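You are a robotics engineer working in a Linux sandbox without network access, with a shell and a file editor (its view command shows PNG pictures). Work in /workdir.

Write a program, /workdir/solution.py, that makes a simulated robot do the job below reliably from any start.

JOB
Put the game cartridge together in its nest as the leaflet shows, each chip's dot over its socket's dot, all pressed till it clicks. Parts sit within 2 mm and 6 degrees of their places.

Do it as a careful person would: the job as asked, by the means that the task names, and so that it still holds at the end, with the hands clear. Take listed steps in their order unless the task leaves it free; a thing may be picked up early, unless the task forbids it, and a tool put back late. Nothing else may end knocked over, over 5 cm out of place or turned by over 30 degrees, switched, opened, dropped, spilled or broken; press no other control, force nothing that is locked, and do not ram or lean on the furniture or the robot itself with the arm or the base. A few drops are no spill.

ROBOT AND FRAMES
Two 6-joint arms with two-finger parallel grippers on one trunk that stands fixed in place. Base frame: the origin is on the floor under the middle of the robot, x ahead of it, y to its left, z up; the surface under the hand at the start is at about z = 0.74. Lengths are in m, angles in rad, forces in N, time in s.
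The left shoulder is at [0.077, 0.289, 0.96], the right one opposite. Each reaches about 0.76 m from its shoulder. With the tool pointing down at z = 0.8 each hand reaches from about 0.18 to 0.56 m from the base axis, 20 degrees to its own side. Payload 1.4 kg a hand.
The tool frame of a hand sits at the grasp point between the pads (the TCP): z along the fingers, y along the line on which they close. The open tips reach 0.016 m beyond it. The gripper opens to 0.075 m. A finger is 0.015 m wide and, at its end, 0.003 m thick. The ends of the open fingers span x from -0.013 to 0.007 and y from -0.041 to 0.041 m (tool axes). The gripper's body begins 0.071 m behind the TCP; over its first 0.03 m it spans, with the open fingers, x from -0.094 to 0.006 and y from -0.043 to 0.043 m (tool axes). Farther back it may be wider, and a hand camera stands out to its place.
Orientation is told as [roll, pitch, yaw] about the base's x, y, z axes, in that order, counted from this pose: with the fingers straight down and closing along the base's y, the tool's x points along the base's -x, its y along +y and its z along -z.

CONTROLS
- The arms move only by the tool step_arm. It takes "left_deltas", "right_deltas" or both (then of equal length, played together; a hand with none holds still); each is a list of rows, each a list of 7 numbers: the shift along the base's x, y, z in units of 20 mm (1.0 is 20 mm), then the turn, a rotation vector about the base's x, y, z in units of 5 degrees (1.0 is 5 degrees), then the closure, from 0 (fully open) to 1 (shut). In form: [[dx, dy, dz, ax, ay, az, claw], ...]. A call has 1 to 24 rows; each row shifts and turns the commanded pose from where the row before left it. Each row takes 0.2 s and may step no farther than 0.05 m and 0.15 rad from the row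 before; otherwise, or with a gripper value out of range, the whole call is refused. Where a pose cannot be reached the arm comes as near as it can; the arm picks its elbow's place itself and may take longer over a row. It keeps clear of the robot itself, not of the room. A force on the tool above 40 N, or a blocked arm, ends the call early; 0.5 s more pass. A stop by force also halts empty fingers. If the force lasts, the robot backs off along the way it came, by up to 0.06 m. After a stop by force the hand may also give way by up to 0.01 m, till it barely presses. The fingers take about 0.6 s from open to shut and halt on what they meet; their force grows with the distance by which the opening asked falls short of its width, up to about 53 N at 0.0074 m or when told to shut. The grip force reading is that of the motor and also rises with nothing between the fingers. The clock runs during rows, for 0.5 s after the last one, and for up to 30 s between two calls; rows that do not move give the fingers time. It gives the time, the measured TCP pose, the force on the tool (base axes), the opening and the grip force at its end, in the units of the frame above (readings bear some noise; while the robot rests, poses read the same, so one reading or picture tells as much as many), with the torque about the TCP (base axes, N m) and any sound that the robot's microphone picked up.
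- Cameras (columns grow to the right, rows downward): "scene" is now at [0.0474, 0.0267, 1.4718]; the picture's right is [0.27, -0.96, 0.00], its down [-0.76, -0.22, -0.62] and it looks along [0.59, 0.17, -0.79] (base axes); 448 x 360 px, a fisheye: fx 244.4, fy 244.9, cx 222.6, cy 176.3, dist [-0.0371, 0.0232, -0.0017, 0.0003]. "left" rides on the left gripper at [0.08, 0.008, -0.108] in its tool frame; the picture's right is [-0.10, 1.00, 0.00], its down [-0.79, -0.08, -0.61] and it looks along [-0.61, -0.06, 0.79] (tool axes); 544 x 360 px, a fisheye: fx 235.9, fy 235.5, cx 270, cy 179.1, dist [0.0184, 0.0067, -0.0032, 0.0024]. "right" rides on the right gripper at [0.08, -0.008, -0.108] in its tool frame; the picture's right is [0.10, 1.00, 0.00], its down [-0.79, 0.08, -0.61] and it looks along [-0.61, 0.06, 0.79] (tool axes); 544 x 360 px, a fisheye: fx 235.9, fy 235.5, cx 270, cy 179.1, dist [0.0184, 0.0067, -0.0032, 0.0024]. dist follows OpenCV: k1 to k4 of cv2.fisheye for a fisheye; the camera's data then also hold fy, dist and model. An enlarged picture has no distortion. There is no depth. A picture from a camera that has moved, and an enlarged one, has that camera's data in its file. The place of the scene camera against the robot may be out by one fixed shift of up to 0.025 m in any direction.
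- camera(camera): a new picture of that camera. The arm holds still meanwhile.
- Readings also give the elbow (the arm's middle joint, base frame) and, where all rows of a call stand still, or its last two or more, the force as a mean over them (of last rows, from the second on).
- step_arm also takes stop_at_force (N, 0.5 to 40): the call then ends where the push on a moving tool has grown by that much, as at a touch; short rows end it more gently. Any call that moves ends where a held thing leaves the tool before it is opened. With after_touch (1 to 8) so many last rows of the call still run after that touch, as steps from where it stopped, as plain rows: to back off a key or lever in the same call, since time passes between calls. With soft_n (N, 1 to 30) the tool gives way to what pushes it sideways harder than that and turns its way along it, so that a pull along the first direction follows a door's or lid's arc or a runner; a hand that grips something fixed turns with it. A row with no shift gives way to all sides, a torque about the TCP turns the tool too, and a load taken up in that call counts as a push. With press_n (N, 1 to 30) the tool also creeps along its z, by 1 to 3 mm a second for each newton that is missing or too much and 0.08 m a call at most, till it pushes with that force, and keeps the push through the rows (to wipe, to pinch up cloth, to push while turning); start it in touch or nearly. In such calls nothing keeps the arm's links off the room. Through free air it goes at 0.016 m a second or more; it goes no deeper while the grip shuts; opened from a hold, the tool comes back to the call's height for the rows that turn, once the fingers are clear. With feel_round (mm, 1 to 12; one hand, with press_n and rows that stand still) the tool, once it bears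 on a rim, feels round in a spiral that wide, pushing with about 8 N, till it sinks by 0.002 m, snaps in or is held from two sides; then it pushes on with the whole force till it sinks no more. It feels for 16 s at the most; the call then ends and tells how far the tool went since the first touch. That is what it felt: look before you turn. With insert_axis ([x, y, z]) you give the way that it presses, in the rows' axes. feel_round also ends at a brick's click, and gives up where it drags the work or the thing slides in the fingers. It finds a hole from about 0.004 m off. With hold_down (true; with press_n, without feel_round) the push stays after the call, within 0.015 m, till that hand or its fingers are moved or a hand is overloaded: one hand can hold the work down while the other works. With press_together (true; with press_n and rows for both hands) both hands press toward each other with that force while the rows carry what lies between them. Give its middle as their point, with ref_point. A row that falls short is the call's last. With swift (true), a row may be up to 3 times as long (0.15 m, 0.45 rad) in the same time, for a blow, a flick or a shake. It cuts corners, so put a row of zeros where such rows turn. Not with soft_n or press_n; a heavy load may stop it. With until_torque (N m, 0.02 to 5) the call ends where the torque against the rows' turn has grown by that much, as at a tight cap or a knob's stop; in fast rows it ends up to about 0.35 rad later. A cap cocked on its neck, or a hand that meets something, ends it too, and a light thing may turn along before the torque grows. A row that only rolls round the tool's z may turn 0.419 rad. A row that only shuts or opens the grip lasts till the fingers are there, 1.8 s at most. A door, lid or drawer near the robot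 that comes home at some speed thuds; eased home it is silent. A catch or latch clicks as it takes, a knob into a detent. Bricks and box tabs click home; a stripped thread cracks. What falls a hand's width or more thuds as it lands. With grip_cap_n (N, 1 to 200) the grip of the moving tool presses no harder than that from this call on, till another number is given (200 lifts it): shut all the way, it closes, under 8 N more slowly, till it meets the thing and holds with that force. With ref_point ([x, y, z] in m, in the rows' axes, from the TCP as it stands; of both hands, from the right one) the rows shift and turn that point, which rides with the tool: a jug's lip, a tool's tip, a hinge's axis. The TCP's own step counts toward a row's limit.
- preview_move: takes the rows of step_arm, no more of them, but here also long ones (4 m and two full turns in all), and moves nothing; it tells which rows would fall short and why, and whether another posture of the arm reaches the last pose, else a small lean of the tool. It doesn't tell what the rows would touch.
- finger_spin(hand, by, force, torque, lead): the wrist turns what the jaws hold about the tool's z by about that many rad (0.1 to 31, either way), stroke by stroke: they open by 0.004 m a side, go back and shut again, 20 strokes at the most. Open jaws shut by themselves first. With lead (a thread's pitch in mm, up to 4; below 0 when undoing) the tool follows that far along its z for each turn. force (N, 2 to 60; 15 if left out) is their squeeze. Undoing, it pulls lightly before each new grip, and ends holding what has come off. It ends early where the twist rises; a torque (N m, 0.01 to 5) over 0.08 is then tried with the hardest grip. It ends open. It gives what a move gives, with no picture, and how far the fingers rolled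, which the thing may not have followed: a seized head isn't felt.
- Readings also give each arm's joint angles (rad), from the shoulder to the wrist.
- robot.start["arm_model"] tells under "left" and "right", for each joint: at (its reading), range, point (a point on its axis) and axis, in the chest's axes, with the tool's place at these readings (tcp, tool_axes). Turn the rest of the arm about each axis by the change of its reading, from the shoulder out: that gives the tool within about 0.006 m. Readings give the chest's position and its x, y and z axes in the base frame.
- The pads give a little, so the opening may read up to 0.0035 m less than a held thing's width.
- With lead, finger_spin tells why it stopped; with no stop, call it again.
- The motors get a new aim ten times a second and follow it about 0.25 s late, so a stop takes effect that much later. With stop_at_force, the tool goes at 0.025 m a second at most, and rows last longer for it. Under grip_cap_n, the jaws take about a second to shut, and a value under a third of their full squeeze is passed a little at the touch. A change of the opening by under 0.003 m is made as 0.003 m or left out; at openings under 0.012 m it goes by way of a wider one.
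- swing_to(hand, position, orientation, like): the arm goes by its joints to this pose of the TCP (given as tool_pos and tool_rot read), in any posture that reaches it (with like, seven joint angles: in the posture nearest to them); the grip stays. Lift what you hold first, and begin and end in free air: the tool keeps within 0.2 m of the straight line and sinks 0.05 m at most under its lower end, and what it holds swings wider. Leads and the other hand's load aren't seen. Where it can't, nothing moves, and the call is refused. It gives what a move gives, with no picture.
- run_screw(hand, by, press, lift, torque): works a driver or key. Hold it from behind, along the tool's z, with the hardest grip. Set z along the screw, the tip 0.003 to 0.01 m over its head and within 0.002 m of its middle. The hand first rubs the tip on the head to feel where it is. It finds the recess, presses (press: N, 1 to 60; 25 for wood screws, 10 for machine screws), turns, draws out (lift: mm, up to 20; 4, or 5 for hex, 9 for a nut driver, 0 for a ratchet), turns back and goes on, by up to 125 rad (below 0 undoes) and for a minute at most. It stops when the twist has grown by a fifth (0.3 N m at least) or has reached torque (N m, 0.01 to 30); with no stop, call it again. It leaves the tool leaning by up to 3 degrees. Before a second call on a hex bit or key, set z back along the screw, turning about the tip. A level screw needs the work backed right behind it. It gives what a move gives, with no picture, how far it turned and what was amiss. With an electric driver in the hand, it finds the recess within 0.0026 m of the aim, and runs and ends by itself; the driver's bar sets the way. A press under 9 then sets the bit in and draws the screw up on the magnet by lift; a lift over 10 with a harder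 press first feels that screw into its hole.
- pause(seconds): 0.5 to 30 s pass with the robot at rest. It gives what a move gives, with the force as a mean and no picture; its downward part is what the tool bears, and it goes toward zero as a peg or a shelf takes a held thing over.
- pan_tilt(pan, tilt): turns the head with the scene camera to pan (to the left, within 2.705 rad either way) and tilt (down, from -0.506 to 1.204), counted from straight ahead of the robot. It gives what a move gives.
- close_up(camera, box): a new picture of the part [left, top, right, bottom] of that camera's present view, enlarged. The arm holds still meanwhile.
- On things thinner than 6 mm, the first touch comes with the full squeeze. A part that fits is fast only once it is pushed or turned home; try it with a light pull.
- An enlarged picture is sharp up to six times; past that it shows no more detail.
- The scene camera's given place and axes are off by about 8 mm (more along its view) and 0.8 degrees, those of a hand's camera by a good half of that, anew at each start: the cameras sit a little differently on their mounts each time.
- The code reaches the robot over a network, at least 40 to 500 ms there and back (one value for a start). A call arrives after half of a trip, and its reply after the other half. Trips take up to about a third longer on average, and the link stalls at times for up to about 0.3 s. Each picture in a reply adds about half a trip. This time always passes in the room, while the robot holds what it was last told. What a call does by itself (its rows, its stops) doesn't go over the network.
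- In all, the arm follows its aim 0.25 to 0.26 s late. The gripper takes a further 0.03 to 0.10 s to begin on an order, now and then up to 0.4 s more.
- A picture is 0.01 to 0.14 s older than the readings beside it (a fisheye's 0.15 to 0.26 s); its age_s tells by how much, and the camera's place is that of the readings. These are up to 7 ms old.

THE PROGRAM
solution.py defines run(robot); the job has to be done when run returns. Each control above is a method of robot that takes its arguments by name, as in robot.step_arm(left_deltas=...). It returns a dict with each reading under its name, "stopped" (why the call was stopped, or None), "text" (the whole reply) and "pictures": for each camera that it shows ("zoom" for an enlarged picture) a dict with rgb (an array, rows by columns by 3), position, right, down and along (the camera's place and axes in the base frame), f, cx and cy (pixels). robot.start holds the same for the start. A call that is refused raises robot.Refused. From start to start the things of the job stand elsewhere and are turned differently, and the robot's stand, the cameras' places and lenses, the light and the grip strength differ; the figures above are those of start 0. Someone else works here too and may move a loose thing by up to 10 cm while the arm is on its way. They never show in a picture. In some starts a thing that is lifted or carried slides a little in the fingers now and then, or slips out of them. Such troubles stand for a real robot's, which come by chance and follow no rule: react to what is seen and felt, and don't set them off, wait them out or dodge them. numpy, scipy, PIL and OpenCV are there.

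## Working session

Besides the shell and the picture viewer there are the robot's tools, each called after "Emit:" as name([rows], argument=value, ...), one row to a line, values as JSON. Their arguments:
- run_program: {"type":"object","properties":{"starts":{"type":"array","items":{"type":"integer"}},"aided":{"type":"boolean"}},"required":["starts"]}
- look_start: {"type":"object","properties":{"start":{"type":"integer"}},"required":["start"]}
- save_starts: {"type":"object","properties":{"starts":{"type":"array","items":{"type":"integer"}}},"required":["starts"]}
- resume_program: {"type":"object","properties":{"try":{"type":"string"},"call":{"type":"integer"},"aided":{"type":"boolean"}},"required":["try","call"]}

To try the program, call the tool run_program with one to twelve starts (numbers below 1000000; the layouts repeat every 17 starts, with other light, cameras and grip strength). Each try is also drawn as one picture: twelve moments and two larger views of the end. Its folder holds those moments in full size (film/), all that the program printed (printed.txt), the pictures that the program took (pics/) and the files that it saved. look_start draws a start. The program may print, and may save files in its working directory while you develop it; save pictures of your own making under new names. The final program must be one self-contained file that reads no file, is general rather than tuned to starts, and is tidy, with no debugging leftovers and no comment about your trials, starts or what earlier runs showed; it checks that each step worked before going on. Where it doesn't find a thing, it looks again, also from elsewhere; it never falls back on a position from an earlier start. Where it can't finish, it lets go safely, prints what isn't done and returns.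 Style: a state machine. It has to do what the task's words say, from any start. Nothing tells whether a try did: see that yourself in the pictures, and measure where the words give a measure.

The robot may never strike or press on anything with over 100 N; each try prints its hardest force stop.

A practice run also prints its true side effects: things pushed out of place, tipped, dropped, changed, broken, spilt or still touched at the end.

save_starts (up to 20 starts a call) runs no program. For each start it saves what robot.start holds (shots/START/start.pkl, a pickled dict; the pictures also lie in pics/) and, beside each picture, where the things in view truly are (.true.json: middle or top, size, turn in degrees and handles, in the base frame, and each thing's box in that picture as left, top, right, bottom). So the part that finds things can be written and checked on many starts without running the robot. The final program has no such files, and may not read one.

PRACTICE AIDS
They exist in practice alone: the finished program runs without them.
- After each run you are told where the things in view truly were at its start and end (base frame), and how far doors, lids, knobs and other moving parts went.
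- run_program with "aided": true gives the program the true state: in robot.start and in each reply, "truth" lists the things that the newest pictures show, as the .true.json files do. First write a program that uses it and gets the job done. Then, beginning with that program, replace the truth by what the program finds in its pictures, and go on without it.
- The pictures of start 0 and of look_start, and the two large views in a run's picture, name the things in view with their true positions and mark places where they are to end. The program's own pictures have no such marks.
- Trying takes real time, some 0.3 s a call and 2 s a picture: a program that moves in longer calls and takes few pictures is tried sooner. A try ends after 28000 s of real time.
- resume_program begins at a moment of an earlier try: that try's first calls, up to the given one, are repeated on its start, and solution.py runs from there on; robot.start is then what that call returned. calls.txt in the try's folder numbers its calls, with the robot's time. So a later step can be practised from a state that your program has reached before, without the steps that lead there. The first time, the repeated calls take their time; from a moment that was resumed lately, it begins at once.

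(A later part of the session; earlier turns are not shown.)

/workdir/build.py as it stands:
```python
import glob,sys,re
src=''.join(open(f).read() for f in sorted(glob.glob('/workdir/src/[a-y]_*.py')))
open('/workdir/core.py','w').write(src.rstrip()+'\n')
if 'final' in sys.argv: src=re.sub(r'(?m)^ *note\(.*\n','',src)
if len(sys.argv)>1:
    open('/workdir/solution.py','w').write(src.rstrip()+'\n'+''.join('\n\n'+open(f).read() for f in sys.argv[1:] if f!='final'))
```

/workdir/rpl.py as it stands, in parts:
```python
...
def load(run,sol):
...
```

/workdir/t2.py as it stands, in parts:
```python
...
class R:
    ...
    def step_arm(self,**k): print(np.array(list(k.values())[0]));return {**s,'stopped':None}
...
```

```bash
cd /workdir && cat src/e_bench.py
```

```text
# ---------------------------------------------------------------- what stands where

NEAR_BOX, WIDE_BOX = [180, 55, 360, 235], [130, 0, 410, 280]
UNSURE = 6.0 ** 2


def steps_within(limit, step):
    count = min(3, round(limit / step))
    return step * np.arange(-count, count + 1)


def thinned(heights, step):
    kept = []
    for height in heights:
        if not kept or height > kept[-1] + step:
            kept.append(height)
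    return kept


class Trouble(Exception):
    """A step did not work."""


class Part:
    """A part of the cartridge, and what is known of its place.

    On its way down it meets its seat's rim at the height `rim` above the seat; once inside, it is
    let go at the height `catch`, and then pressed home. It looks the same at so many `turns`.
    The pads reach `depth` (a value and its tolerance) below its top. A part that would jump off
    its seat as the fingers open is `pressed_in_hand`.
    """

    def __init__(self, name, shape, size, holder, seat, rim, catch, depth, turns=1, grip_offsets=(0,),
                 pressed_in_hand=False):
        self.name, self.shape, self.size = name, shape, np.array(size)
        self.seat, self.rim, self.catch, self.turns = seat, rim, catch, turns
        (self.grip_depth, self.grip_play), self.grip_offsets = depth, grip_offsets
        self.pressed_in_hand = pressed_in_hand
        self.likely_at = holder
        self.pose = self.doubt = None
        self.measured = False
        self.hand = self.in_hand = self.taken_from = None
        self.clicked = self.seated = False

    @property
    def top(self):
        return carry(self.pose, (0, 0, self.size[2]))

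    @property
    def radius(self):
        return np.hypot(*self.size[:2]) / 2

    @property
    def is_large(self):
        return self.radius > 40

    @property
    def is_plain(self):
        """Without marks, a wrong pose can match its picture well."""
        return self.turns > 1

    @property
    def is_round(self):
        return self.turns > 4


def make_parts():
    """The parts in the leaflet's order. Seats are on the board, but for its own and the shell's."""
    return [
        Part("board", board_shape(), (51, 90, 1.6), BOARD_FOAM, level(0, 0, 11.5), 5.0, 3.5, (2.7, 0.55)),
        Part("game chip", chip_shape(13.86, 40.4, 16, 7.89, 17.92, 31.77), (15.8, 40.4, CHIP_HEIGHT),
             PADS[0], level(13.5, 8, 2.6), 3.4, 1.5, (4.3, 0.7)),
        Part("save chip", chip_shape(13.86, 30.3, 12, 7.89, 12.83, 21.63), (15.8, 30.3, CHIP_HEIGHT),
             PADS[1], level(-13.5, 13, 2.6), 3.4, 1.5, (4.3, 0.7)),
        Part("lock chip", chip_shape(6.5, 20.1, 8, 4.11, 7.75), (8.2, 20.1, CHIP_HEIGHT),
             PADS[2], level(-13, -11.5, 2.6, 90), 3.4, 1.5, (4.3, 0.7)),
        Part("coin cell", cell_shape(), (19.6, 19.6, 3.1), CELL_POST, level(13, -28, 2.8), 3.6, 2.4, (3.4, 0.55),
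             turns=12),
        Part("tin shield", shield_shape(), (18.1, 20.05, 5.1), SHIELD_BLOCK, level(-14, -30.5, 1.6), 2.8, 1.4,
             (4.4, 0.7), turns=2, grip_offsets=(0, 2), pressed_in_hand=True),
        Part("front shell", front_shape(), (58, 100, 12), None, level(0, 0, 13.8), 3.8, 2.2, (7.5, 1.2),
             grip_offsets=(0, -18, 18)),
    ]


class Bench:
    """The tray and its parts, and the looking that keeps their places up to date."""

    def __init__(self, robot):
        self.robot, self.tray, self.parts = robot, tray_shape(), make_parts()
        self.back_shape, self.back_pose = back_shape(), np.eye(4)
        self.arms = [Arm(robot, side) for side in ("left", "right")]
        self.head = None

    @property
    def snaps(self):
        return sum(arm.snaps for arm in self.arms)

    @property
    def pops(self):
        return sum(arm.pops for arm in self.arms)

    def seat_of(self, part):
        """The part's place in the cartridge; of several like turns, the one nearest to how it lies."""
        board, shell = self.parts[0], self.parts[-1]
        seat = (self.back_pose if part in (board, shell) else board.pose) @ part.seat
        return max((seat @ level(0, 0, 0, 360 * k / part.turns) for k in range(part.turns)),
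                   key=lambda turned: turned[:3, 0] @ part.pose[:3, 0])

    def solids(self, without=None):
        placed = [part for part in self.parts if part.pose is not None and part is not without]
        return [(self.tray, np.eye(4)), (self.back_shape, self.back_pose)] + [(part.shape, part.pose) for part in placed]

    def edges_of(self, view, shape, frame):
        edges = view.unhidden(shape, frame, self.solids())
        return Shape().include(edges, chosen=view.clear(view.project(edges.points)))

    def landmarks(self, view, without=None):
        solids = self.solids(without)
        edges = view.unhidden(mat_shape(view.camera[:3, 3]).include(self.tray), np.eye(4), solids)
        edges.include(view.unhidden(self.back_shape, self.back_pose, solids))
        for part in self.parts:
            if part.measured and part is not without:
                edges.include(view.unhidden(part.shape, part.pose, solids))
        return edges

    def enlarge(self, camera, box):
        return self.robot.close_up(camera=camera, box=box)["pictures"]["zoom"]

    # The head's camera

    def head_view(self, point, half_width):
        """An enlarged picture around a point on the tray."""
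        lens = self.robot.start["pictures"]["scene"]
        ray = carry(inverse(self.head), point)
        off_axis = np.hypot(ray[0], ray[1]) + 1e-9
        middle = np.array([lens["cx"], lens["cy"]]) + lens["f"] * np.arctan2(off_axis, ray[2]) * ray[:2] / off_axis
        half = lens["f"] * half_width / np.linalg.norm(ray)
        middle = np.clip(middle, half, np.array(lens["rgb"].shape[1::-1]) - half)
        return View(self.enlarge("scene", np.r_[middle - half, middle + half].round().astype(int).tolist()), self.head)

    def find_tray(self, pan):
        self.robot.pan_tilt(pan=pan, tilt=1.08)
        picture = self.enlarge("scene", [114, 70, 334, 290])
        given = camera_pose(picture)
        ahead = given[:3, 3] + given[:3, 2] * (MAT_HEIGHT - given[2, 3]) / given[2, 2]
        view = View(picture, inverse(pose(ahead)) @ given)
        edges = view.unhidden(back_shape().include(self.tray), np.eye(4), self.solids())
        guesses = view.search(edges, [level(0, 0, 0, yaw) for yaw in range(-44, 45, 2)], 260, 2.5)
        fits = [view.fit(edges, np.zeros(3), spread((400, 400, 20), (1, 1, 40)), guess) for guess in guesses]
        self.head = inverse(max(fits, key=lambda fit: fit.matched).motion) @ view.camera
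        view = self.head_view((-25, -45, 0), 135)
        self.register(view, np.zeros(3), spread(15, 1.5))
        self.head = view.camera
        seen = given @ inverse(self.head)
        for arm in self.arms:
            arm.base = inverse(level(seen[0, 3], seen[1, 3], MAT_HEIGHT, yaw_of(seen)))
        return view.registered

    def search_tray(self, part):
        """Poses on and around the tray at which the head's camera sees something like the part, best first."""
        if part.is_large:
            middles, reach, cell = itertools.product([-30], (-185, 185), [0]), np.array([210, 200]), 2.0
        else:
            middles, reach, cell = itertools.product((-135, 30), range(-280, 281, 140), [0]), np.array([90, 80]), 0.9
        found = []
        for middle in middles:
            view = self.head_view(middle, reach.max() + 20)
            view.cover(np.array([(LEAFLET_FOOT + LEAFLET_LEAN * z, y, z) for y in (-220, 220) for z in (10, 270)]))
            self.mask_others(view, part)
            found += self.seek(view, part, middle, reach, cell)
        return [place for place, fit in sorted(found, key=lambda entry: -entry[1].support) if fit.quality > 0.4]

    def mask_others(self, view, part):
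        """Leaves the small parts out of the search for another part."""
        corners = np.array(list(itertools.product((-0.5, 0.5), (-0.5, 0.5), (0, 1))))
        for other in self.parts[1:-1]:
            if other is not part:
                view.cover(carry(pose(other.likely_at) if other.pose is None else other.pose, corners * other.size), 1)

    # The hands' cameras

    def register(self, view, centre, doubt):
        """Corrects the view's camera so that the known things lie where it shows them."""
        edges = self.landmarks(view)
        pixels, size = view.project(edges.points), view.rgb.shape[0]
        edges = Shape().include(edges, chosen=(np.abs(pixels - size / 2) < 0.6 * size).all(1))
        inside = Shape().include(edges, chosen=view.clear(view.project(edges.points)))
        fit, rich = view.fit(edges, centre, doubt), len(inside.points) > 80
        for slack, good_enough in (0, 0.7 if np.trace(doubt) < 4 else 2), (4, 0.6 * rich), (12, 0.55 * rich):
            if fit.quality < good_enough:
                wider = doubt + spread(slack, slack / 4)
                reach, rise, yaw = np.sqrt([wider[0, 0] + wider[1, 1], wider[2, 2], wider[5, 5]])
                guesses = [twist(np.array([0, 0, z, 0, 0, a]), centre)
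                           for z in steps_within(2 * rise, 5) for a in steps_within(2 * yaw, 0.03)]
                for guess in view.search(inside, guesses, 6 + 3 * reach, 1.0 if reach < 10 else 1.5):
                    other = view.fit(edges, centre, wider, guess, (14, 10, 7, 5, 4, 3, 2, 2))
                    fit = other if other.matched > fit.matched else fit
        view.registered = fit.quality > (0.45 if rich or np.trace(doubt) < UNSURE else 0.9)
        if view.registered:
            view.camera = inverse(fit.motion) @ view.camera
        return fit

    def calibrate(self, arm):
        """Finds where the hand's camera sits, from the fingers in its picture."""
        picture, upright = self.enlarge(arm.side, NEAR_BOX), pose(axes=DOWN)
        view = View(picture, upright @ inverse(arm.chain.forward(arm.angles)[0]) @ camera_pose(picture))
        edges = Shape().include(fingers_shape(arm.opening), upright)
        guesses = view.search(edges, [pose((0, 0, z)) for z in range(-16, 17, 4)], 22, 0.7)
        fit = max((view.fit(edges, np.zeros(3), spread(8, 0.5), guess) for guess in guesses),
                  key=lambda fit: fit.matched)
        note("mount", fit.quality)
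        if fit.quality > 0.6:
            arm.camera = upright @ inverse(fit.motion) @ view.camera

    def look(self, arm, box=NEAR_BOX):
        """A picture from the hand, which corrects the hand's place if it shows known things."""
        doubt = arm.expect()
        if box is NEAR_BOX and np.trace(doubt) > UNSURE:
            self.look(arm, WIDE_BOX)
            doubt = arm.expect()
        tips = arm.tips
        view = View(self.enlarge(arm.side, box), tips @ arm.camera)
        for side, heights in itertools.product((-1, 1), ((-0.3, 27), (27, 85))):
            view.cover(carry(tips, finger_corners(side, arm.opening, heights)))
        view.cover(carry(tips, list(itertools.product((7, -90), (-65, 65), (-80, -100)))))
        self.carry_along(arm)
        fit = self.register(view, tips[:3, 3], doubt)
        if view.registered:
            arm.correct(view.camera @ inverse(arm.camera), fit.information)
            self.carry_along(arm)
        return view

    def carry_along(self, arm):
        for part in self.parts:
            if part.hand is arm:
                part.pose = arm.tips @ part.in_hand

    def refit(self, view, part):
        """Corrects a part's pose within its doubt. Tells how well it then matches the picture."""
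        edges = self.edges_of(view, part.shape, part.pose)
        depths = steps_within(1.5 * np.sqrt(part.doubt[2, 2]), 1.5)
        fits = [view.fit(edges, part.top, part.doubt, pose(depth * part.doubt[:3, 2] / part.doubt[2, 2]))
                for depth in depths]
        fit = max(fits, key=lambda fit: fit.support)
        if fit.quality > 0.4:
            part.pose = fit.motion @ part.pose
        return fit.quality

    def follow_cartridge(self, view):
        """The back shell has some play in the nest, and takes the fitted parts with it."""
        fitted = [part for part in self.parts if part.seated]
        edges = self.edges_of(view, self.back_shape, self.back_pose)
        for part in fitted:
            edges.include(self.edges_of(view, part.shape, part.pose))
        middle, play = self.parts[0].seat[:3, 3], spread((0.5, 0.5, 0.01), (0.01, 0.01, 0.4))
        cartridge = view.fit(edges, middle, play)
        nest = view.fit(self.edges_of(view, self.tray, np.eye(4)), middle, play)
        if min(nest.matched, cartridge.matched) > 80:
            shift = inverse(nest.motion) @ cartridge.motion
            view.camera = inverse(nest.motion) @ view.camera
            self.back_pose = shift @ self.back_pose
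            for part in fitted:
                part.pose = shift @ part.pose
        note("back", nest.matched, cartridge.matched, gap(self.back_pose, np.eye(4))[[0, 1, 5]] * U[[0, 1, 5]])

    def may_lie_at(self, view, part, place):
        """The part can't lie under known things, nor where the picture shows the edges that it would hide."""
        top = carry(place, (0, 0, part.size[2]))
        if max(self.levels_near(top, 0.1, part)) > top[2]:
            return False
        edges = self.landmarks(view, part)
        under = view.hidden(edges.points, [(part.shape, place)], np.array([1.5, 1.5, 0.1]))
        if not under.any():
            return True
        _, _, weights, seen = view.find_edges(edges.points[under], edges.tangents[under], edges.shades[under], 2)
        note("through", seen.sum(), weights[seen].mean() if seen.any() else 0)
        return seen.sum() < 16 or weights[seen].mean() < 0.58

    def lies_in_seat(self, view, part):
        """Whether the part lies inside its seat's rim. If so, its pose is corrected."""
        seat, before = self.seat_of(part), part.pose
        play = 0.1 if part.clicked else 0.3
        fits = []
        for height in 0, part.catch, part.rim:
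            part.pose = raised(seat, height)
            edges = self.edges_of(view, part.shape, part.pose)
            fits.append((view.fit(edges, part.top, spread((play, play, 1.5), (1, 1, 1))), part.pose))
        best, start = max(fits, key=lambda entry: entry[0].quality)
        turns = [twist(np.r_[0, 0, 0, 0, 0, yaw * DEG], part.top) for yaw in range(-15, 16, 5)]
        for guess in [] if part.clicked else view.search(edges, turns, 9, 0.6):
            other = view.fit(edges, part.top, spread((5, 5, 1), (3, 3, 8)), guess)
            if other.quality > best.quality + 0.15:
                best, start = other, part.pose
        offset = gap(best.motion @ start, seat)
        note("rest", best.quality, offset * U, part.clicked)
        inside = (best.quality > 0.45 and np.hypot(*offset[:2]) < (1.3 if part.clicked else 0.9) and offset[2] < part.rim
                  and np.hypot(*offset[3:5]) < 7 * DEG and (abs(offset[5]) < 5 * DEG or part.is_round)
                  and (part.clicked or self.may_lie_at(view, part, best.motion @ start)))
        part.pose = best.motion @ start if inside else before
        return inside

    def levels_near(self, point, reach, without):
        """The heights of what a part could lie on near this point."""
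        inside = np.minimum(point[:2] - MAT_LOW, MAT_HIGH - point[:2]).min()
        heights = {height for height, near in ((0, inside > -reach), (TABLE, inside < reach)) if near}
        for shape, place in self.solids(without):
            local = carry(inverse(place), point)[:2]
            near = (np.maximum(shape.boxes[:, 0, :2] - local, local - shape.boxes[:, 1, :2]) < reach).all(1)
            heights |= set(np.round(place[2, 3] + shape.boxes[near, 1, 2], 1))
        return sorted(height for height in heights if height < 30)

    def find_near(self, view, part, point, reach):
        """The part's pose near a point, if it is there. On a holder, a poorer match will do."""
        point = np.array(point, float)
        found = []
        for height in thinned(self.levels_near(point, reach, part), 2.5):
            found += self.seek(view, part, np.r_[point[:2], height], reach, 1.0 if part.is_large else 0.6)
        found.sort(key=lambda entry: -entry[1].support)
        if not found:
            return None
        part.doubt = spread((0.6, 0.6, 0.15), (0.05, 0.05, 0.7))
        for (place, fit), holder in itertools.product(found, PADS + (BOARD_FOAM, CELL_POST, SHIELD_BLOCK)):
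            if (np.linalg.norm(place[:3, 3] - holder) < 5 and fit.support > 0.75 * found[0][1].support
                    and fit.quality > 0.5):
                place, quality = self.lay_on(view, part, place, holder[2])
                note("seek", reach, quality, "holder")
                return place if quality > 0.6 else None
        place = found[0][0]
        heights = self.levels_near(place[:3, 3], part.radius, part)
        place, quality = max((self.lay_on(view, part, place, height) for height in heights), key=lambda entry: entry[1])
        if len(heights) > 1:
            loose = [self.settle(view, part, start, spread((3, 3, 2), (6, 6, 5)), (12, 9, 7, 5, 4, 3, 2, 2))
                     for start, _ in found[:4]]
            tilted, gain = max(loose, key=lambda entry: entry[1])
            note("tilted", quality, gain, tilt_of(tilted), tilted[:3, 3])
            if gain > quality + (0.12 if quality > 0.85 else 0):
                # A leaning part may be anywhere on its line of sight.
                place, quality, ray = tilted, gain, tilted[:3, 3] - view.camera[:3, 3]
                part.doubt += spread(0, (4, 4, 2))
                part.doubt[:3, :3] += np.outer(ray, ray) * (3 / ray[2]) ** 2
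        note("seek", reach, quality, np.r_[place[:3, 3], yaw_of(place), tilt_of(place)])
        return place if quality > 0.72 else None

    def lay_on(self, view, part, place, height):
        """The pose and match of the part if it lies level at this height, on the same line of sight."""
        top, eye = carry(place, (0, 0, part.size[2])), view.camera[:3, 3]
        top = eye + (top - eye) * (height + part.size[2] - eye[2]) / (top[2] - eye[2])
        return self.settle(view, part, level(*top[:2], height, yaw_of(place)), spread((2, 2, 0.05), (0.05, 0.05, 3)))

    def settle(self, view, part, place, doubt, reaches=(5, 4, 3, 2, 2)):
        edges = view.unhidden(part.shape, place, [(part.shape, place)])
        fit = view.fit(edges, carry(place, (0, 0, part.size[2])), doubt, reaches=reaches)
        place = fit.motion @ place
        return place, self.may_lie_at(view, part, place) * fit.matched / max(fit.seen, 0.6 * len(edges.points))

    def seek(self, view, part, point, reach, cell):
        """Poses of a level part near a point, turned any way, with their fits."""
        frame = pose(point)
        edges = Shape().include(part.shape, frame)
        step = min(6, np.degrees(2.5 * cell / (part.size[1] / 2)))
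        guesses = [frame @ level(0, 0, 0, yaw) @ inverse(frame) for yaw in np.arange(0, 360 / part.turns, step)]
        found = []
        for guess in view.search(edges, guesses, reach, cell, 4):
            place = guess @ frame
            fit = view.fit(view.unhidden(part.shape, place, [(part.shape, place)]), place[:3, 3],
                           spread((3, 3, 0.3), (0.3, 0.3, 5)), reaches=(5, 4, 3, 2, 2))
            if self.may_lie_at(view, part, fit.motion @ place):
                found.append((fit.motion @ place, fit))
        return found
```

```bash
cd /workdir && cat lu.py t9.py && cat src/c_vision.py && cat ed.py && python3 lu.py 038 | tail -40
```

```text
import sys,glob,re,numpy as np,pickle
np.set_printoptions(precision=1,suppress=True,linewidth=200)
A=[]
for d in sorted(sum((glob.glob(f'runs/{p}*') for p in sys.argv[1:]),[])):
    try: rec=pickle.load(open(d+'/rec.pkl','rb'))
    except: continue
    st='';L=open(d+'/log.txt').read().splitlines()
    for i,l in enumerate(L):
        m=re.match(r'\[(\d+) \d+s\] (.*)',l)
        if not m: continue
        t=m[2]
        if t.startswith('STATE'): st=' '.join(t.split()[1:3])
        if t.startswith('let go') and st.startswith('insert') and 'tin' not in st:
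            n=int(m[1]);_,k,r=rec['log'][n-1];s='left' if 'left_deltas' in k else 'right'
            R=[x[2] for x in rec['log'][n-6:n] if x[0]=='step_arm'][-4:]
            P=1000*np.array([x[s+'_tool_pos'] for x in R]);Q=1000*np.array([x[s+'_joint angles'] for x in R])[:,[0,1,3,4,5,6]]
            rest=[x for x in L[i+1:i+14] if ' rest ' in x];bad='not in its seat' in ''.join(L[i+1:i+9])
            A.append(np.r_[P[2]-P[1],P[3]-P[2]])
            if abs(P[2,2]-P[1,2])>1.2 or bad: print(d[5:],n,st[7:],s[0],'ease',P[2]-P[1],(Q[2]-Q[1]).round(),'open',P[3]-P[2],'sink',(Q[1]-Q[0]).round(),'BAD'*bad)
A=np.array(A);print(len(A));print(np.percentile(A,[0,5,25,50,75,95,100],axis=0))
import sys,numpy as np,rpl
run,sol=sys.argv[1:3];want=set(eval('np.r_['+sys.argv[3]+']').tolist())
S,play=rpl.load(run,sol)
old=S.Arm.send
def send(self,rows,**k):
    a0=self.angles.copy();old(self,rows,**k);n=S.STATE['n']
    if n in want:
        J=self.chain.forward(self.angles)[1];w=np.r_[self.reading[self.side+'_wrist_force'],1000*np.array(self.reading[self.side+'_moment'])]
        tcp=self.chain.forward(self.angles)[0]@S.inverse(S.TCP_TO_TIPS);tip=self.chain.forward(self.angles)[0]
        w[3:]+=np.cross(tcp[:3,3]-tip[:3,3],w[:3])
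        f=lambda v:' '.join('%4d'%round(1000*x) for x in v)
        print(n,self.side[0],len(rows),'moved',f(self.angles-a0),'| aim-q',f(self.aim-self.angles),'| byF',f(-J.T@w/self.STIFFNESS),'| lag',f(self.lag[:,1]),f(self.lag[:,2]),file=sys.stderr)
S.Arm.send=send
play(max(want))
# ---------------------------------------------------------------- fitting shapes to pictures

def camera_pose(picture):
    left, _, right = np.linalg.svd(np.c_[picture["right"], picture["down"], picture["along"]])
    return pose(1000 * np.array(picture["position"]), left @ right)


def slopes(image, blur):
    smooth = cv2.GaussianBlur(image.astype(np.float32), (0, 0), blur)
    return cv2.Sobel(smooth, -1, 1, 0) / 8, cv2.Sobel(smooth, -1, 0, 1) / 8


def sample(image, pixels, method=cv2.INTER_LINEAR):
    return cv2.remap(image, pixels.astype(np.float32), None, method, borderMode=cv2.BORDER_REPLICATE)


class Fit:
    """The motion that lays a shape on a picture, and how well it then agrees with it."""

    def __init__(self, motion, information=np.zeros((6, 6)), matched=0, seen=0, support=0.0):
        self.motion, self.information, self.matched, self.seen = motion, information, matched, seen
        self.support = support  # like matched, but a faint edge counts for less
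        self.quality = matched / max(seen, 20)


class View:
    """An enlarged picture, with the pose of its camera."""

    DIRECTIONS = 16

    def __init__(self, picture, camera):
        self.rgb, self.camera = picture["rgb"], camera
        self.focal, self.middle = picture["f"], np.array([picture["cx"], picture["cy"]])
        self.registered = False
        self.covered = np.zeros(self.rgb.shape[:2], np.uint8)
        self.slopes = {blur: slopes(self.rgb, blur) for blur in (1.0, 1.6)}

    def project(self, points):
        local = (points - self.camera[:3, 3]) @ self.camera[:3, :3]
        return local[..., :2] / np.maximum(local[..., 2:], 1) * self.focal + self.middle

    def cover(self, corners, margin=3):
        """Leaves out the part of the picture that a convex body hides."""
        hull = cv2.convexHull(np.round(self.project(corners)).astype(np.int32))
        cv2.fillConvexPoly(self.covered, hull, 1)
        cv2.polylines(self.covered, [hull], True, 1, 2 * margin)

    def clear(self, pixels):
        size = np.array(self.rgb.shape[1::-1])
        held = np.clip(pixels, 0, size - 1).astype(int)
        inside = ((pixels > 4) & (pixels < size - 5)).all(-1)
        return inside & (self.covered[held[..., 1], held[..., 0]] == 0)

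    def hidden(self, points, solids, inset=0.1):
        """Which of the points lie behind one of the solids, (shape, pose) pairs, by at least the inset."""
        hidden = np.zeros(len(points), bool)
        for solid, place in solids:
            starts = carry(inverse(place), points)[:, None]
            rays = carry(inverse(place), self.camera[:3, 3]) - starts + 1e-9
            low, high = (solid.boxes[:, 0] + inset - starts) / rays, (solid.boxes[:, 1] - inset - starts) / rays
            enter, leave = np.minimum(low, high).max(2), np.maximum(low, high).min(2)
            hidden |= (leave > np.maximum(enter, 0) + 1e-3).any(1)
        return hidden

    def unhidden(self, shape, frame, solids):
        """The edges of a shape that none of the solids hides."""
        return Shape().include(shape, frame, ~self.hidden(carry(frame, shape.points), solids))

    def find_edges(self, points, tangents, shades, reach):
        """For each point, the picture's edge nearest to it, sought across its direction."""
        pixels = self.project(points)
        along = self.project(points + 0.1 * tangents) - pixels
        normals = np.c_[along[:, 1], -along[:, 0]] / (np.linalg.norm(along, axis=1)[:, None] + 1e-9)
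        offsets = np.arange(-reach - 1, reach + 1.01, 0.5)
        grid = pixels[:, None] + offsets[:, None] * normals[:, None]
        dx, dy = (sample(s, grid, cv2.INTER_CUBIC) for s in self.slopes[1.0 if reach < 6 else 1.6])
        nx, ny = normals[:, None, :1], normals[:, None, 1:]
        across, askew = dx * nx + dy * ny, dx * ny - dy * nx
        strength = np.sqrt((across ** 2).mean(2))
        before, here, after = strength[:, :-2], strength[:, 1:-1], strength[:, 2:]
        fitting = (across.sum(2) * shades[:, None] >= 0) & (strength > 1.5 * np.sqrt((askew ** 2).mean(2)))
        peaks = (here >= before) & (here > after) & (here > 1.2) & fitting[:, 1:-1]
        merit = peaks * np.sqrt(here) * np.exp(-0.5 * (offsets[1:-1] / (0.6 * reach)) ** 2)
        best = np.arange(len(points)), merit.argmax(1)
        bend = before[best] - 2 * here[best] + after[best] - 1e-9
        offset = offsets[1:-1][best[1]] + np.clip(0.25 * (before[best] - after[best]) / bend, -0.5, 0.5)
        found = pixels + offset[:, None] * normals
        seen = self.clear(pixels)
        weights = here[best] / (here[best] + 4) * (merit[best] > 0) * seen * self.clear(found)
        return found, normals, weights, seen

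    def fit(self, edges, centre, doubt, guess=np.eye(4), reaches=(7, 5, 4, 3, 2, 2)):
        """Moves the edges about the centre, within the doubt (a covariance), onto the picture's."""
        if len(edges.points) < 10:
            return Fit(guess)
        prior, motion, axes = np.linalg.inv(doubt), guess, self.camera[:3, :3]
        for reach in reaches:
            found, normals, weights, seen = self.find_edges(
                carry(motion, edges.points), edges.tangents @ motion[:3, :3].T, edges.shades, reach)
            for _ in range(3):
                points, pivot = carry(motion, edges.points), carry(motion, centre)
                local = (points - self.camera[:3, 3]) @ axes
                depth = np.maximum(local[:, 2:], 1)
                errors = ((self.project(points) - found) * normals).sum(1)
                push = np.c_[normals, -(normals * local[:, :2] / depth).sum(1)] * self.focal / depth @ axes.T
                jacobian = np.c_[push, np.cross(points - pivot, push)]
                trust = weights / (1 + (errors / (0.3 * reach)) ** 2)
                information = jacobian.T @ (jacobian * trust[:, None])
                moved = np.r_[pivot - centre, rotation_vector(motion[:3, :3])]
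                step = np.linalg.solve(information + prior, -jacobian.T @ (trust * errors) - prior @ moved)
                motion = twist(step, pivot) @ motion
        return Fit(motion, information, int(((np.abs(errors) < 1) & (weights > 0)).sum()), int(seen.sum()),
                   (weights / (1 + (errors / 2) ** 2)).sum())

    def edge_maps(self, corner, cells, cell):
        """Seen from above on the corner's level: the strength of edges, by direction and shade."""
        rows, columns = np.mgrid[0:cells[0], 0:cells[1]]
        pixels = self.project(corner + cell * np.dstack([rows, columns, 0 * rows]))
        footprint = cell * self.focal / np.linalg.norm(corner - self.camera[:3, 3])
        dy, dx = slopes(sample(cv2.GaussianBlur(self.rgb, (0, 0), 0.35 * footprint), pixels), 0.8)
        total = (dx ** 2 + dy ** 2).mean(2) + 1
        clear, widen, maps = self.clear(pixels), np.ones((3, 3), np.uint8), {}
        half = self.DIRECTIONS // 2
        for k in range(half):
            across = dx * np.float32(np.cos(k * np.pi / half)) + dy * np.float32(np.sin(k * np.pi / half))
            power = (across ** 2).mean(2)
            strength = np.sqrt(power) / (np.sqrt(power) + 4) * (power / total) ** 3
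            rising = across.sum(2) > 0
            for keys, keep in ((((k, 0), (k + half, 0)), 1), (((k, 1), (k + half, -1)), rising),
                               (((k, -1), (k + half, 1)), ~rising)):
                layer = (strength * keep).astype(np.float32)
                layer = 0.5 * (layer + cv2.dilate(layer, widen))
                layer = (layer - 0.7 * cv2.blur(layer, (11, 11))) * clear
                maps.update(dict.fromkeys(keys, layer))
        return maps

    def search(self, edges, guesses, reach, cell, count=3):
        """The best few of the guesses (motions of the edges), each also shifted level by up to reach."""
        if len(edges.points) < 10:
            return []
        chosen = np.linspace(0, len(edges.points) - 1, min(len(edges.points), 160)).astype(int)
        eye, plane = self.camera[:3, 3], np.median(edges.points[:, 2])

        def flatten(points):
            return (eye + (points - eye) * (plane - eye[2]) / (points[..., 2:] - eye[2]))[..., :2]

        points = np.array([carry(guess, edges.points[chosen]) for guess in guesses])
        tangents = np.array([edges.tangents[chosen] @ guess[:3, :3].T for guess in guesses])
        flat = flatten(points)
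        along = flatten(points + 0.1 * tangents) - flat
        bins = np.round(np.arctan2(along[..., 0], -along[..., 1]) * self.DIRECTIONS / (2 * np.pi))
        bins = bins.astype(int) % self.DIRECTIONS
        steps = np.ceil(np.ones(2) * reach / cell).astype(int)
        origin = flat.min((0, 1))
        starts = np.round((flat - origin) / cell).astype(int)
        size = 2 * steps + 1
        maps = self.edge_maps(np.r_[origin - steps * cell, plane], starts.max((0, 1)) + size, cell)
        ranked = []
        for guess, corners, directions, places in zip(guesses, starts, bins, points):
            score = np.zeros(size, np.float32)
            for (i, j), direction, shade in zip(corners, directions, edges.shades[chosen]):
                score += maps[direction, shade][i:i + size[0], j:j + size[1]]
            for _ in range(2):
                peak = np.array(np.unravel_index(score.argmax(), size))
                shift = np.r_[(peak - steps) * cell, 0]
                ranked.append((score.max(), pose(shift) @ guess, places + shift))
                cv2.circle(score, (int(peak[1]), int(peak[0])), 4, -1e3, -1)
        best = []
        for _, motion, places in sorted(ranked, key=lambda entry: -entry[0]):
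            if all(np.linalg.norm(places - other, axis=1).mean() > 3 * cell for _, other in best):
                best.append((motion, places))
                if len(best) == count:
                    break
        return [motion for motion, _ in best]


def rep(f,a,b,n=1):
    f=f if '/' in f or f.endswith('.py') else [x for x in __import__('glob').glob('/workdir/src/'+f+'_*.py')][0]
    s=open(f).read();assert s.count(a)>=1,('missing',f,a[:60]);assert n==0 or s.count(a)==n,('count',s.count(a),a[:60]);open(f,'w').write(s.replace(a,b))
def between(f,a,b,new):
    f=f if '/' in f or f.endswith('.py') else [x for x in __import__('glob').glob('/workdir/src/'+f+'_*.py')][0]
    s=open(f).read();i=s.index(a);j=s.index(b,i) if b else len(s);open(f,'w').write(s[:i]+new+s[j:])
038_start41 267 coin r ease [ 0.2 -0.3  0.8] [0. 0. 0. 2. 0. 0.] open [0.2 0.  0. ] sink [-2. 16.  4. -4. -2.  2.] BAD
038_start42 520 front l ease [-0.2 -0.3  1.3] [ 0. -2. -2.  4.  0.  0.] open [ 0.3 -0.5  0.1] sink [ 2. 19.  0. -4. -3.  0.] 
038_start43 331 coin r ease [0.1 0.6 0.8] [ 0. -1. -2.  0.  0.  0.] open [ 0.2 -0.3  0.1] sink [ 1. 12.  0.  0.  2.  0.] BAD
038_start45 84 board l ease [0.2 0.1 1.7] [ 0. -3.  0.  1.  2.  0.] open [-0.8  0.1  0.2] sink [ 0. 14.  0. -1.  0.  0.] 
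038_start45 130 game r ease [0.6 0.4 2.4] [ -1.   2. -11.  11.  -2.   0.] open [-0.3  0.8  0.8] sink [ 0. 15. -5.  3.  2.  0.] BAD
038_start45 164 game l ease [ 3.9 -2.9  8. ] [ -2.  -7. -17.   5.   2.   0.] open [-0.2 -0.3  0. ] sink [ 0.  9.  5. -7.  0.  0.] BAD
038_start45 243 game l ease [0.5 0.1 1.6] [-2. -4. -2.  4.  0.  0.] open [-0.3 -0.2  0. ] sink [ 2.  9.  2. -4. -1.  0.] BAD
038_start45 325 game l ease [ 2.6 -1.5  6.1] [  0.  -5. -14.   9.   0.  -1.] open [0.3 0.3 0. ] sink [  0.  23. -16.   7.   0.   0.] BAD
038_start45 354 game l ease [ 0.7 -0.1  1.8] [-1. -2. -4.  3.  0.  0.] open [ 0.2 -0.1  0.2] sink [-2. 14. -1.  4.  0. -2.] 
038_start45 448 save r ease [0.4 0.3 1.4] [ 0.  0. -3.  3. -1.  0.] open [ 0.5 -0.4  0.2] sink [ 2.  5.  0. -3.  1.  1.] 
038_start45 520 lock l ease [ 0.7 -0.7  1.7] [ 0. -2. -3.  4.  0.  0.] open [-0.3  0.1  0. ] sink [ 0. 17.  2. -6. -3.  0.] 
038_start45 581 coin r ease [2.5 1.7 4.6] [  0.  -2. -16.   7.   0.   0.] open [-1.3 -0.7 -2.1] sink [ 0. 11. -2. -1. -4.  0.] 
038_start45 702 front l ease [ 0.6 -0.1  1.5] [ 2.  0. -3.  3.  0.  0.] open [-2.1  2.  -4.4] sink [ 0.  9. 10. -7.  0.  0.] 
038_start47 348 coin r ease [0.5 0.3 1.3] [ 2. -2. -2.  0.  0.  0.] open [ 0.  -0.1  0. ] sink [-2. 19.  2. -2.  2.  0.] 
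038_start48 48 board l ease [ 0.1 -0.1  1.5] [ 0. -2. -1.  2.  0.  0.] open [0.5 0.4 0.1] sink [-2.  9.  1.  0.  0. -2.] 
038_start48 141 game r ease [-0.3  0.   1.3] [ 0. -3. -1.  5.  2.  0.] open [-0.1  0.2  0.1] sink [ 0. 10.  0. -2. -2.  0.] BAD
038_start48 449 coin r ease [1.8 2.3 4.5] [  2.   0. -13.   3.   0.   0.] open [-2.5 -1.4 -3.6] sink [-2.  3.  4. -3. -2.  0.] 
038_start48 652 front l ease [ 0.7 -0.8  1.2] [ 0. -2. -1.  0.  0.  0.] open [ 0.2  0.8 -0.2] sink [ 0. 12.  0. -2.  0.  2.] 
038_start50 310 coin r ease [0.9 0.6 2. ] [ 0. -2. -7.  4.  0.  0.] open [-0.1  0.3  0.1] sink [ 0.  5.  2. -2. -2.  0.] 
038_start55 290 coin r ease [-0.5  0.4  1.1] [0. 0. 0. 0. 2. 0.] open [ 0.2 -0.2  0. ] sink [0. 7. 0. 0. 0. 0.] BAD
038_start55 402 front r ease [1.6 0.8 2.7] [ 0. -2. -9.  5.  0.  0.] open [0.1 0.1 0.1] sink [ 0. 13.  0. -2. -2. -2.] 
76
[[-0.5 -2.9 -1.  -2.5 -2.1 -4.4]
 [-0.3 -0.7  0.2 -1.4 -0.9 -0.6]
 [ 0.1 -0.3  0.5 -0.2 -0.2  0. ]
 [ 0.3  0.1  0.9  0.1  0.   0.1]
 [ 0.6  0.3  1.2  0.2  0.2  0.2]
 [ 1.6  0.6  3.2  0.8  0.8  0.3]
 [ 3.9  2.3  8.   1.2  2.   2.2]]
```

```bash
cd /workdir && python3 t9.py 038_start45 sol038.py 118:131,150:165,312:326,570:582 2>&1 | cut -c1-170 | tail -45
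```

```text
118 r 5 moved    0   15   12  -25   -8   -3 | aim-q    7   16   21  -19   -3   -8 | byF    3   11    7    2   -7   -3 | lag  -27   20  -11   13
120 r 2 moved   -2   -1   -1    1   -6  -15 | aim-q    1   -3    3   -5  -12   -7 | byF   -2  -12  -20  -34    2   11 | lag  -27   19  -11   15
121 r 2 moved   -2    0   -5    3    3   11 | aim-q    1   -4    7   -6   15   12 | byF    6   -7   -6   -7  -11   13 | lag  -27   19  -11   15
123 r 2 moved    0    0   -1    1    0   -9 | aim-q   -1   -4    3   -4    3  -11 | byF    5   -4    1    7  -11   -4 | lag  -27   19  -11   15
125 r 2 moved    0    0    0    0    0    0 | aim-q   -1   -4    2   -3    3  -15 | byF   -3   -2    0    1    9   -3 | lag  -27   19  -11   15
127 r 5 moved    0   16   -1    2    0    1 | aim-q   -1   23    4   -5    3   -1 | byF   -1   -9  -24  -46    6   20 | lag  -27   19  -11   15
129 r 3 moved   -1    1  -12   10   -3   -2 | aim-q    0   -5   14  -13    6    1 | byF   -7  -15  -23  -36   18   10 | lag  -27   19  -11   15
130 r 2 moved    2   -2    0    0    1    0 | aim-q   -2   -4   14  -13    4    2 | byF    3   -2   -1    1   -7    1 | lag  -27   19  -11   15
151 l 4 moved   -3    5   34  -34   -6   -5 | aim-q  -10   19    0  -11   -7  -12 | byF   -3   -3   -8  -16    5  -15 | lag  -24   23  -10    9
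153 l 4 moved   -5    7   12  -31   -3    2 | aim-q   -7   19    7  -16   -7    9 | byF   -5   -8  -18  -35   10  -20 | lag  -24   22  -11    7
155 l 2 moved    0    2   -9    3  -18  -28 | aim-q   -2   -4    7   -5   -4  -12 | byF   -2    2    7   14    1    5 | lag  -25   21  -11    7
157 l 2 moved    0   -3    7   -3    4   10 | aim-q   -2    2  -10    0   16   14 | byF    6   -9   -7   -7  -11    4 | lag  -25   21  -11    7
159 l 2 moved    1   -1    1   -1    6   14 | aim-q   -2   -1   -3   -2   13    7 | byF    1  -12  -13  -17    2   -6 | lag  -25   21  -11    7
161 l 5 moved    0    9    2   -4    0   -1 | aim-q   -2   30   -4    2    4    0 | byF  -12   26   17    8   24   -3 | lag  -25   21  -11    7
163 l 3 moved    0   -6  -20    7    1    0 | aim-q   -2    4   18  -10    2   -1 | byF   -1    9    6    3    0   -2 | lag  -25   21  -11    7
164 l 2 moved    1   -1    2   -2    1    0 | aim-q   -3    5   16   -8    2   -1 | byF   -3    8    4    1    6    0 | lag  -25   21  -11    7
314 l 5 moved    3  -19  -12   20   10    8 | aim-q    7  -27  -19   23   11    7 | byF   12    0   14   32  -32   -4 | lag  -23   28  -26    4
316 l 5 moved    3   12   35  -21   -4   -6 | aim-q    6   27  -22    9  -10  -11 | byF   -4   -5  -24  -48   12   11 | lag  -24   28  -24    5
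318 l 2 moved   -2    0   -7    5    2   24 | aim-q    2    1   -6    1   -2   13 | byF   -1   -3   -3   -3   -3    6 | lag  -25   27  -26    0
320 l 2 moved    0   -2   -4    1   -3  -23 | aim-q    0    3  -29    5  -14  -13 | byF    5  -10  -17  -27  -16   12 | lag  -25   27  -26    0
322 l 5 moved    0   21  -14    5    0   -1 | aim-q   -1   22    1    1    0    1 | byF    5   -9  -20  -34  -12   16 | lag  -25   27  -27    0
324 l 3 moved    0   -3  -18   12    1    1 | aim-q    0    5    4   -6   -1   -1 | byF   -2   -5  -11  -19    7    7 | lag  -25   27  -27    0
325 l 2 moved   -2   -2    4   -4   -3   -2 | aim-q    2    6    1   -2    2    1 | byF    0    4   -2   -9    2    6 | lag  -25   27  -27    0
570 r 2 moved    0   -2    4   -3   11    2 | aim-q    1    0   -6    1   11   -3 | byF    3    5   10   17   -2   10 | lag  -25   21  -14    9
571 r 2 moved    0    0    1   -1   -7   10 | aim-q    1   -2   -3   -1  -13   10 | byF    0    0   -1   -3   -6    4 | lag  -25   21  -14    9
573 r 2 moved    0    2   -4    3   -8    0 | aim-q    1   -4    2   -5  -14   -1 | byF    0    5    7   10   -5    8 | lag  -25   21  -14    9
574 r 2 moved   -1    0   -1    1    4   12 | aim-q    2   -2   -1   -3   12   10 | byF   -4   -2   -1    1   16    3 | lag  -25   21  -14    9
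576 r 2 moved    1   -2    4   -3    8    1 | aim-q    0    0   -7    1   10   -2 | byF   -5   -4    1    7   20    2 | lag  -25   21  -14    9
578 r 5 moved   -1   14   -5    3   -3    0 | aim-q    1   23    3   -4    2   -1 | byF   -7   -6  -16  -29   21  -18 | lag  -25   21  -14    9
580 r 3 moved    0   -4  -11    4    0   -1 | aim-q    1    2    9   -6   -1    0 | byF   -6    7    9   14   17    4 | lag  -25   21  -14    9
581 r 2 moved    0   -1   11   -6    0    2 | aim-q    0    3   -2    1   -1   -2 | byF   -2    9   15   23    6   16 | lag  -25   21  -14    9
```

```bash
cd /workdir && cat mkstate.py && python3 - <<'E'
import pickle,numpy as np
np.set_printoptions(precision=3,suppress=True,linewidth=200)
rec=pickle.load(open('runs/038_start45/rec.pkl','rb'))
for n in range(158,165):
    f,k,r=rec['log'][n-1]
    print(n,f,{a:b for a,b in k.items() if 'deltas' not in a})
    for a in k:
        if 'deltas' in a: print(np.array(k[a]))
    if f=='step_arm': print(r['left_tool_pos'],r['left_joint angles'],r['left_wrist_force'],r['time_s'])
print(rec['log'][162][2]['text'])
import glob
c=0
for d in glob.glob('runs/03[58]*'):
    try: rec=pickle.load(open(d+'/rec.pkl','rb'))
    except: continue
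    for f,k,r in rec['log']:
        if f!='step_arm' and 'heard' in r.get('text',''): print(d,f,[l for l in r['text'].splitlines() if 'heard' in l])
E
sed -n 155,166p runs/038_start45/calls.txt | cut -c1-200
```

```text
"python3 mkstate.py RUN sol call state: writes solution.py = current src + dev + state at that call"
import sys,pickle,glob,cv2,numpy as np,importlib.util,io,contextlib,base64,zlib,os
run,sol,N,first=sys.argv[1],sys.argv[2],int(sys.argv[3]),sys.argv[4];f=f'cache/state_{run}_{N}.bin'
if not os.path.exists(f):
    rec=pickle.load(open(f'runs/{run}/rec.pkl','rb'))
    spec=importlib.util.spec_from_file_location('sol',sol);S=importlib.util.module_from_spec(spec);spec.loader.exec_module(S)
    FILES=sorted(glob.glob(f'runs/{run}/pics/*_zoom.png'),key=lambda f:int(f.split('/')[-1].split('_')[0]))
    class End(BaseException):pass
    class Rep:
        start=rec['start'];Refused=RuntimeError;k=0
        def __getattr__(s,m):
            def call(**kw):
                if s.k>=N: raise End
                mm,_,r=rec['log'][s.k];s.k+=1;assert mm==m;r=dict(r)
                r['pictures']={c:{**p,'rgb':cv2.imread(FILES.pop(0))[...,::-1].copy()} for c,p in r['pictures'].items()}
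                return r
            return call
    S.STATE['draw']=lambda *a:0;job=S.Job(S.Recorder(Rep()));aims={}
    send=S.Arm.play
    def play(self,*a,**k):
        aims[self.side]=self.aim;r=send(self,*a,**k);aims[self.side]=self.aim;return r
    S.Arm.play=play
    try:
        with contextlib.redirect_stdout(io.StringIO()): job.run()
    except End:pass
    b=job.bench;start={**rec['start'],'pictures':{'scene':{**rec['start']['pictures']['scene'],'rgb':np.zeros((360,448,1),np.uint8)}}}
    st=dict(start=start,head=b.head,back=b.back_pose,k=b.parts.index(job.part),active=b.arms.index(job.hands.active),grasp={**job.hands.grasp.__dict__,'grip':None},grip=(b.arms.index(job.hands.grasp.grip.arm),job.hands.grasp.grip.tips,job.hands.grasp.grip.width),place=job.place,to_seat=job.to_seat,
        arms=[{**{k:v for k,v in a.__dict__.items() if k not in('robot','chain')},'aim':aims[a.side]} for a in b.arms],
        parts=[{**{k:getattr(p,k) for k in('pose','likely_at','measured','in_hand','clicked','seated','doubt','taken_from')},'hand':p.hand and b.arms.index(p.hand)+1} for p in b.parts])
    open(f,'wb').write(base64.b64encode(zlib.compress(pickle.dumps(st))))
os.system('python3 build.py dev.py')
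open('solution.py','a').write(f'''

def run(robot):
    import base64,zlib
    st=pickle.loads(zlib.decompress(base64.b64decode({open(f,'rb').read()!r})))
    rec=Recorder(robot);rec.start=st['start'];job=Job(rec);b=job.bench
    b.head,b.back_pose=st['head'],st['back']
    for a,d in zip(b.arms,st['arms']): a.__dict__.update(d)
    for p,d in zip(b.parts,st['parts']): p.__dict__.update(d);p.hand=p.hand and b.arms[p.hand-1]
    job.part,job.hands.active,job.hands.grasp,job.place,job.to_seat=b.parts[st['k']],b.arms[st['active']],Grasp(**{{'grip':None,**st['grasp']}}),st['place'],st['to_seat']
    if 'grip' in st: job.hands.grasp.grip=Grip(b.arms[st['grip'][0]],*st['grip'][1:])
    job.hands.goal=job.hands.active.tips
    job.survey=getattr(job,{first!r})
    try: job.run()
    finally: rec.save()
''')
158 close_up {'camera': 'left', 'box': [180, 55, 360, 235]}
159 step_arm {}
[[-0.036  0.042 -0.005  0.033 -0.004  0.086  1.   ]
 [ 0.     0.     0.     0.     0.     0.     1.   ]]
[0.4714, -0.0039, 0.7941] [0.681, 1.103, 0.0, 0.871, 1.025, 1.504, -0.867] [-2.3, 1.9, -1.0] 168.1
160 close_up {'camera': 'left', 'box': [180, 55, 360, 235]}
161 step_arm {}
[[-0.242  0.093 -0.745  0.138  0.324 -0.12   1.   ]
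 [-0.025  0.02  -0.088  0.026  0.032 -0.     1.   ]
 [-0.025  0.021 -0.087  0.026  0.032 -0.     1.   ]
 [-0.026  0.021 -0.087  0.026  0.032  0.     1.   ]
 [ 0.     0.     0.     0.     0.     0.     1.   ]]
[0.4707, -0.0033, 0.7892] [0.681, 1.112, 0.0, 0.876, 1.018, 1.504, -0.867] [0.1, -2.5, 3.9] 169.9
162 close_up {'camera': 'left', 'box': [180, 55, 360, 235]}
163 step_arm {}
[[ 0.243 -0.194  0.752 -0.249 -0.307 -0.008  1.   ]
 [ 0.     0.     0.     0.     0.     0.     1.   ]
 [ 0.     0.     0.     0.     0.     0.     1.   ]]
[0.4746, -0.0062, 0.7972] [0.679, 1.105, 0.0, 0.859, 1.023, 1.506, -0.867] [0.3, -0.4, 1.4] 171.3
164 step_arm {}
[[0.    0.    0.    0.    0.    0.    0.653]
 [0.    0.    0.    0.    0.    0.    0.653]]
[0.4744, -0.0065, 0.7972] [0.681, 1.105, 0.0, 0.857, 1.023, 1.506, -0.867] [-0.2, -0.5, 1.3] 172.5
time_s: 171.3
left_tool_pos: [0.4746, -0.0062, 0.7972]
left_tool_rot: [0.078, -0.15, -1.559]
left_wrist_force: [0.3, -0.4, 1.4]
left_mean force: [-3.2, 2.44, 0.33]
left_moment: [0.0, 0.03, 0.03]
left_gripper_width: 0.0152
left_finger_force: 28.6
left_joint angles: [0.679, 1.105, 0.0, 0.859, 1.023, 1.506, -0.867]
left_elbow: [0.259, 0.1389, 1.0791]
right_tool_pos: [0.2692, -0.3998, 0.9564]
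right_tool_rot: [0.019, -0.028, -0.006]
right_wrist_force: [0.8, 0.5, -1.3]
right_mean force: [0.74, 0.44, -0.81]
right_moment: [-0.03, -0.01, 0.0]
right_gripper_width: 0.0505
right_finger_force: 0.0
right_joint angles: [-0.393, -0.012, 0.0, 1.927, 1.208, 1.543, -0.387]
right_elbow: [0.0751, -0.3058, 1.2241]
left joints allow a turn about the tool's z of: [1.047, -2.967]
chest position: [-0.0001, -0.0, 0.9601]
chest axes: [[1.0, 0.0, 0.0], [0.0, 1.0, 0.0], [0.0, 0.0, 1.0]]
head pan, tilt: [-0.002, 1.079]
155 165.6 s step_arm
156 165.7 s close_up
157 166.8 s step_arm
158 166.9 s close_up
159 168.1 s step_arm
160 168.1 s close_up
161 169.9 s step_arm
162 169.9 s close_up
163 171.3 s step_arm
164 172.5 s step_arm
165 174.1 s step_arm
166 174.1 s close_up
```

```bash
cd /workdir && cat > solution.py <<'E'
import numpy as np
def run(robot):
    row=np.array([0.243,-0.194,0.752,-0.249,-0.307,-0.008,0]);hold=np.array([0,0,0,0,0,0,1.])
    def show(r): print(r['time_s'],r['left_tool_pos'],r['left_joint angles'],r['left_wrist_force'])
    show(robot.start)
    show(robot.step_arm(left_deltas=[hold.tolist()]*3))
    for k in range(4):
        show(robot.step_arm(left_deltas=[(row/4+hold).tolist(),hold.tolist()]))
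    show(robot.step_arm(left_deltas=[hold.tolist()]*3))
    show(robot.step_arm(left_deltas=[(hold*0.653).tolist()]*2))
E
```

```text
(no output)
```

Emit:
resume_program(try="038_start45", call=162)

```text
start 45: the program ran to its end; ended at 177 s after 7 calls; force stops 0; side effects: none; picture: runs/039_start45/film.png
truly, at the start (base frame, m): cartridge board middle [0.495, 0.15, 0.763], turned 90.0 degrees; game chip middle [0.51, -0.115, 0.762], turned -90.0 degrees; save chip middle [0.44, -0.115, 0.762], turned 90.0 degrees; lock chip middle [0.37, -0.115, 0.762], turned 0.0 degrees; coin cell middle [0.475, -0.18, 0.759], turned -90.0 degrees; tin shield middle [0.405, -0.18, 0.759], turned -90.0 degrees; cartridge front shell middle [0.387, 0.0, 0.754], turned -90.0 degrees; teal job tray middle [0.425, 0.01, 0.767], turned -90.0 degrees; cartridge back shell middle [0.46, 0.01, 0.76], turned -90.0 degrees; leaflet middle [0.68, 0.01, 0.873], turned -90.0 degrees
truly, at the end (base frame, m): cartridge board middle [0.46, 0.011, 0.763], turned -90.0 degrees; game chip middle [0.474, 0.019, 0.767], turned -90.0 degrees; save chip middle [0.44, -0.115, 0.762], turned 90.0 degrees; lock chip middle [0.37, -0.115, 0.762], turned 0.0 degrees; coin cell middle [0.475, -0.18, 0.759], turned -90.0 degrees; tin shield middle [0.405, -0.18, 0.759], turned -90.0 degrees; cartridge front shell middle [0.387, 0.0, 0.754], turned -90.0 degrees; cartridge back shell middle [0.46, 0.01, 0.76], turned -90.0 degrees; teal job tray middle [0.425, 0.01, 0.767], turned -90.0 degrees; leaflet middle [0.68, 0.01, 0.873], turned -90.0 degrees; white parts box inner wall middle [0.372, -0.7, 0.741], turned to 0.0 degrees (shut 90.0, open 0.0); white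 parts box wall top middle [0.372, -0.725, 0.741], turned to -0.0 degrees (shut 90.0, open 0.0); white parts box right front ear middle [0.263, -0.749, 0.741], turned to -0.0 degrees (shut 90.0, open 0.0); white parts box front wall middle [0.372, -0.751, 0.741], turned to -0.0 degrees (shut 90.0, open 0.0)
truly, parts that move: white parts box inner wall turns from 90 (shut) to 0 (open) degrees: 0 at the start, 0 to 0 on the way, 0 at the end; white parts box wall top turns from 90 (shut) to 0 (open) degrees: -0 at the start, -0 to -0 on the way, -0 at the end; white parts box right front ear turns from 90 (shut) to 0 (open) degrees: -0 at the start, -0 to -0 on the way, -0 at the end; white parts box front wall turns from 90 (shut) to 0 (open) degrees: -0 at the start, -0 to -0 on the way, -0 at the end
169.9 [0.4707, -0.0033, 0.7893] [0.681, 1.112, 0.0, 0.876, 1.018, 1.504, -0.867] [1.0, -1.6, 2.9]
171.1 [0.4708, -0.0032, 0.7893] [0.681, 1.112, 0.0, 0.876, 1.018, 1.506, -0.867] [1.6, -2.0, 2.8]
172.1 [0.4699, -0.0023, 0.7893] [0.681, 1.108, 0.0, 0.88, 1.018, 1.506, -0.867] [-7.1, 4.4, 1.9]
173.1 [0.4706, -0.0029, 0.7904] [0.681, 1.108, 0.0, 0.876, 1.019, 1.506, -0.867] [-3.8, 4.0, -0.2]
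174.0 [0.4718, -0.0036, 0.7903] [0.681, 1.114, 0.0, 0.867, 1.021, 1.506, -0.867] [5.3, -4.8, 3.5]
175.0 [0.471, -0.0029, 0.7908] [0.681, 1.108, 0.0, 0.876, 1.019, 1.508, -0.867] [-1.8, 2.4, 0.5]
176.1 [0.471, -0.0029, 0.7909] [0.681, 1.108, 0.0, 0.876, 1.019, 1.508, -0.867] [-2.0, 1.3, -0.7]
177.3 [0.4717, -0.004, 0.7921] [0.681, 1.108, 0.0, 0.871, 1.021, 1.508, -0.867] [-1.2, -0.1, 0.1]
```

```bash
cd /workdir && cat > solution.py <<'E'
import numpy as np
def run(robot):
    row=np.array([0.243,-0.194,0.752,-0.249,-0.307,-0.008,0]);hold=np.array([0,0,0,0,0,0,1.])
    def show(r): print(r['time_s'],r['left_tool_pos'],r['left_joint angles'],r['left_wrist_force'])
    show(robot.start)
    show(robot.step_arm(left_deltas=[(0.7*row/4+hold).tolist()]*4+[hold.tolist()]))
    show(robot.step_arm(left_deltas=[(hold*0.653).tolist()]*2))
    show(robot.step_arm(left_deltas=[(hold*0.653).tolist()]*2))
E
```

```text
(no output)
```

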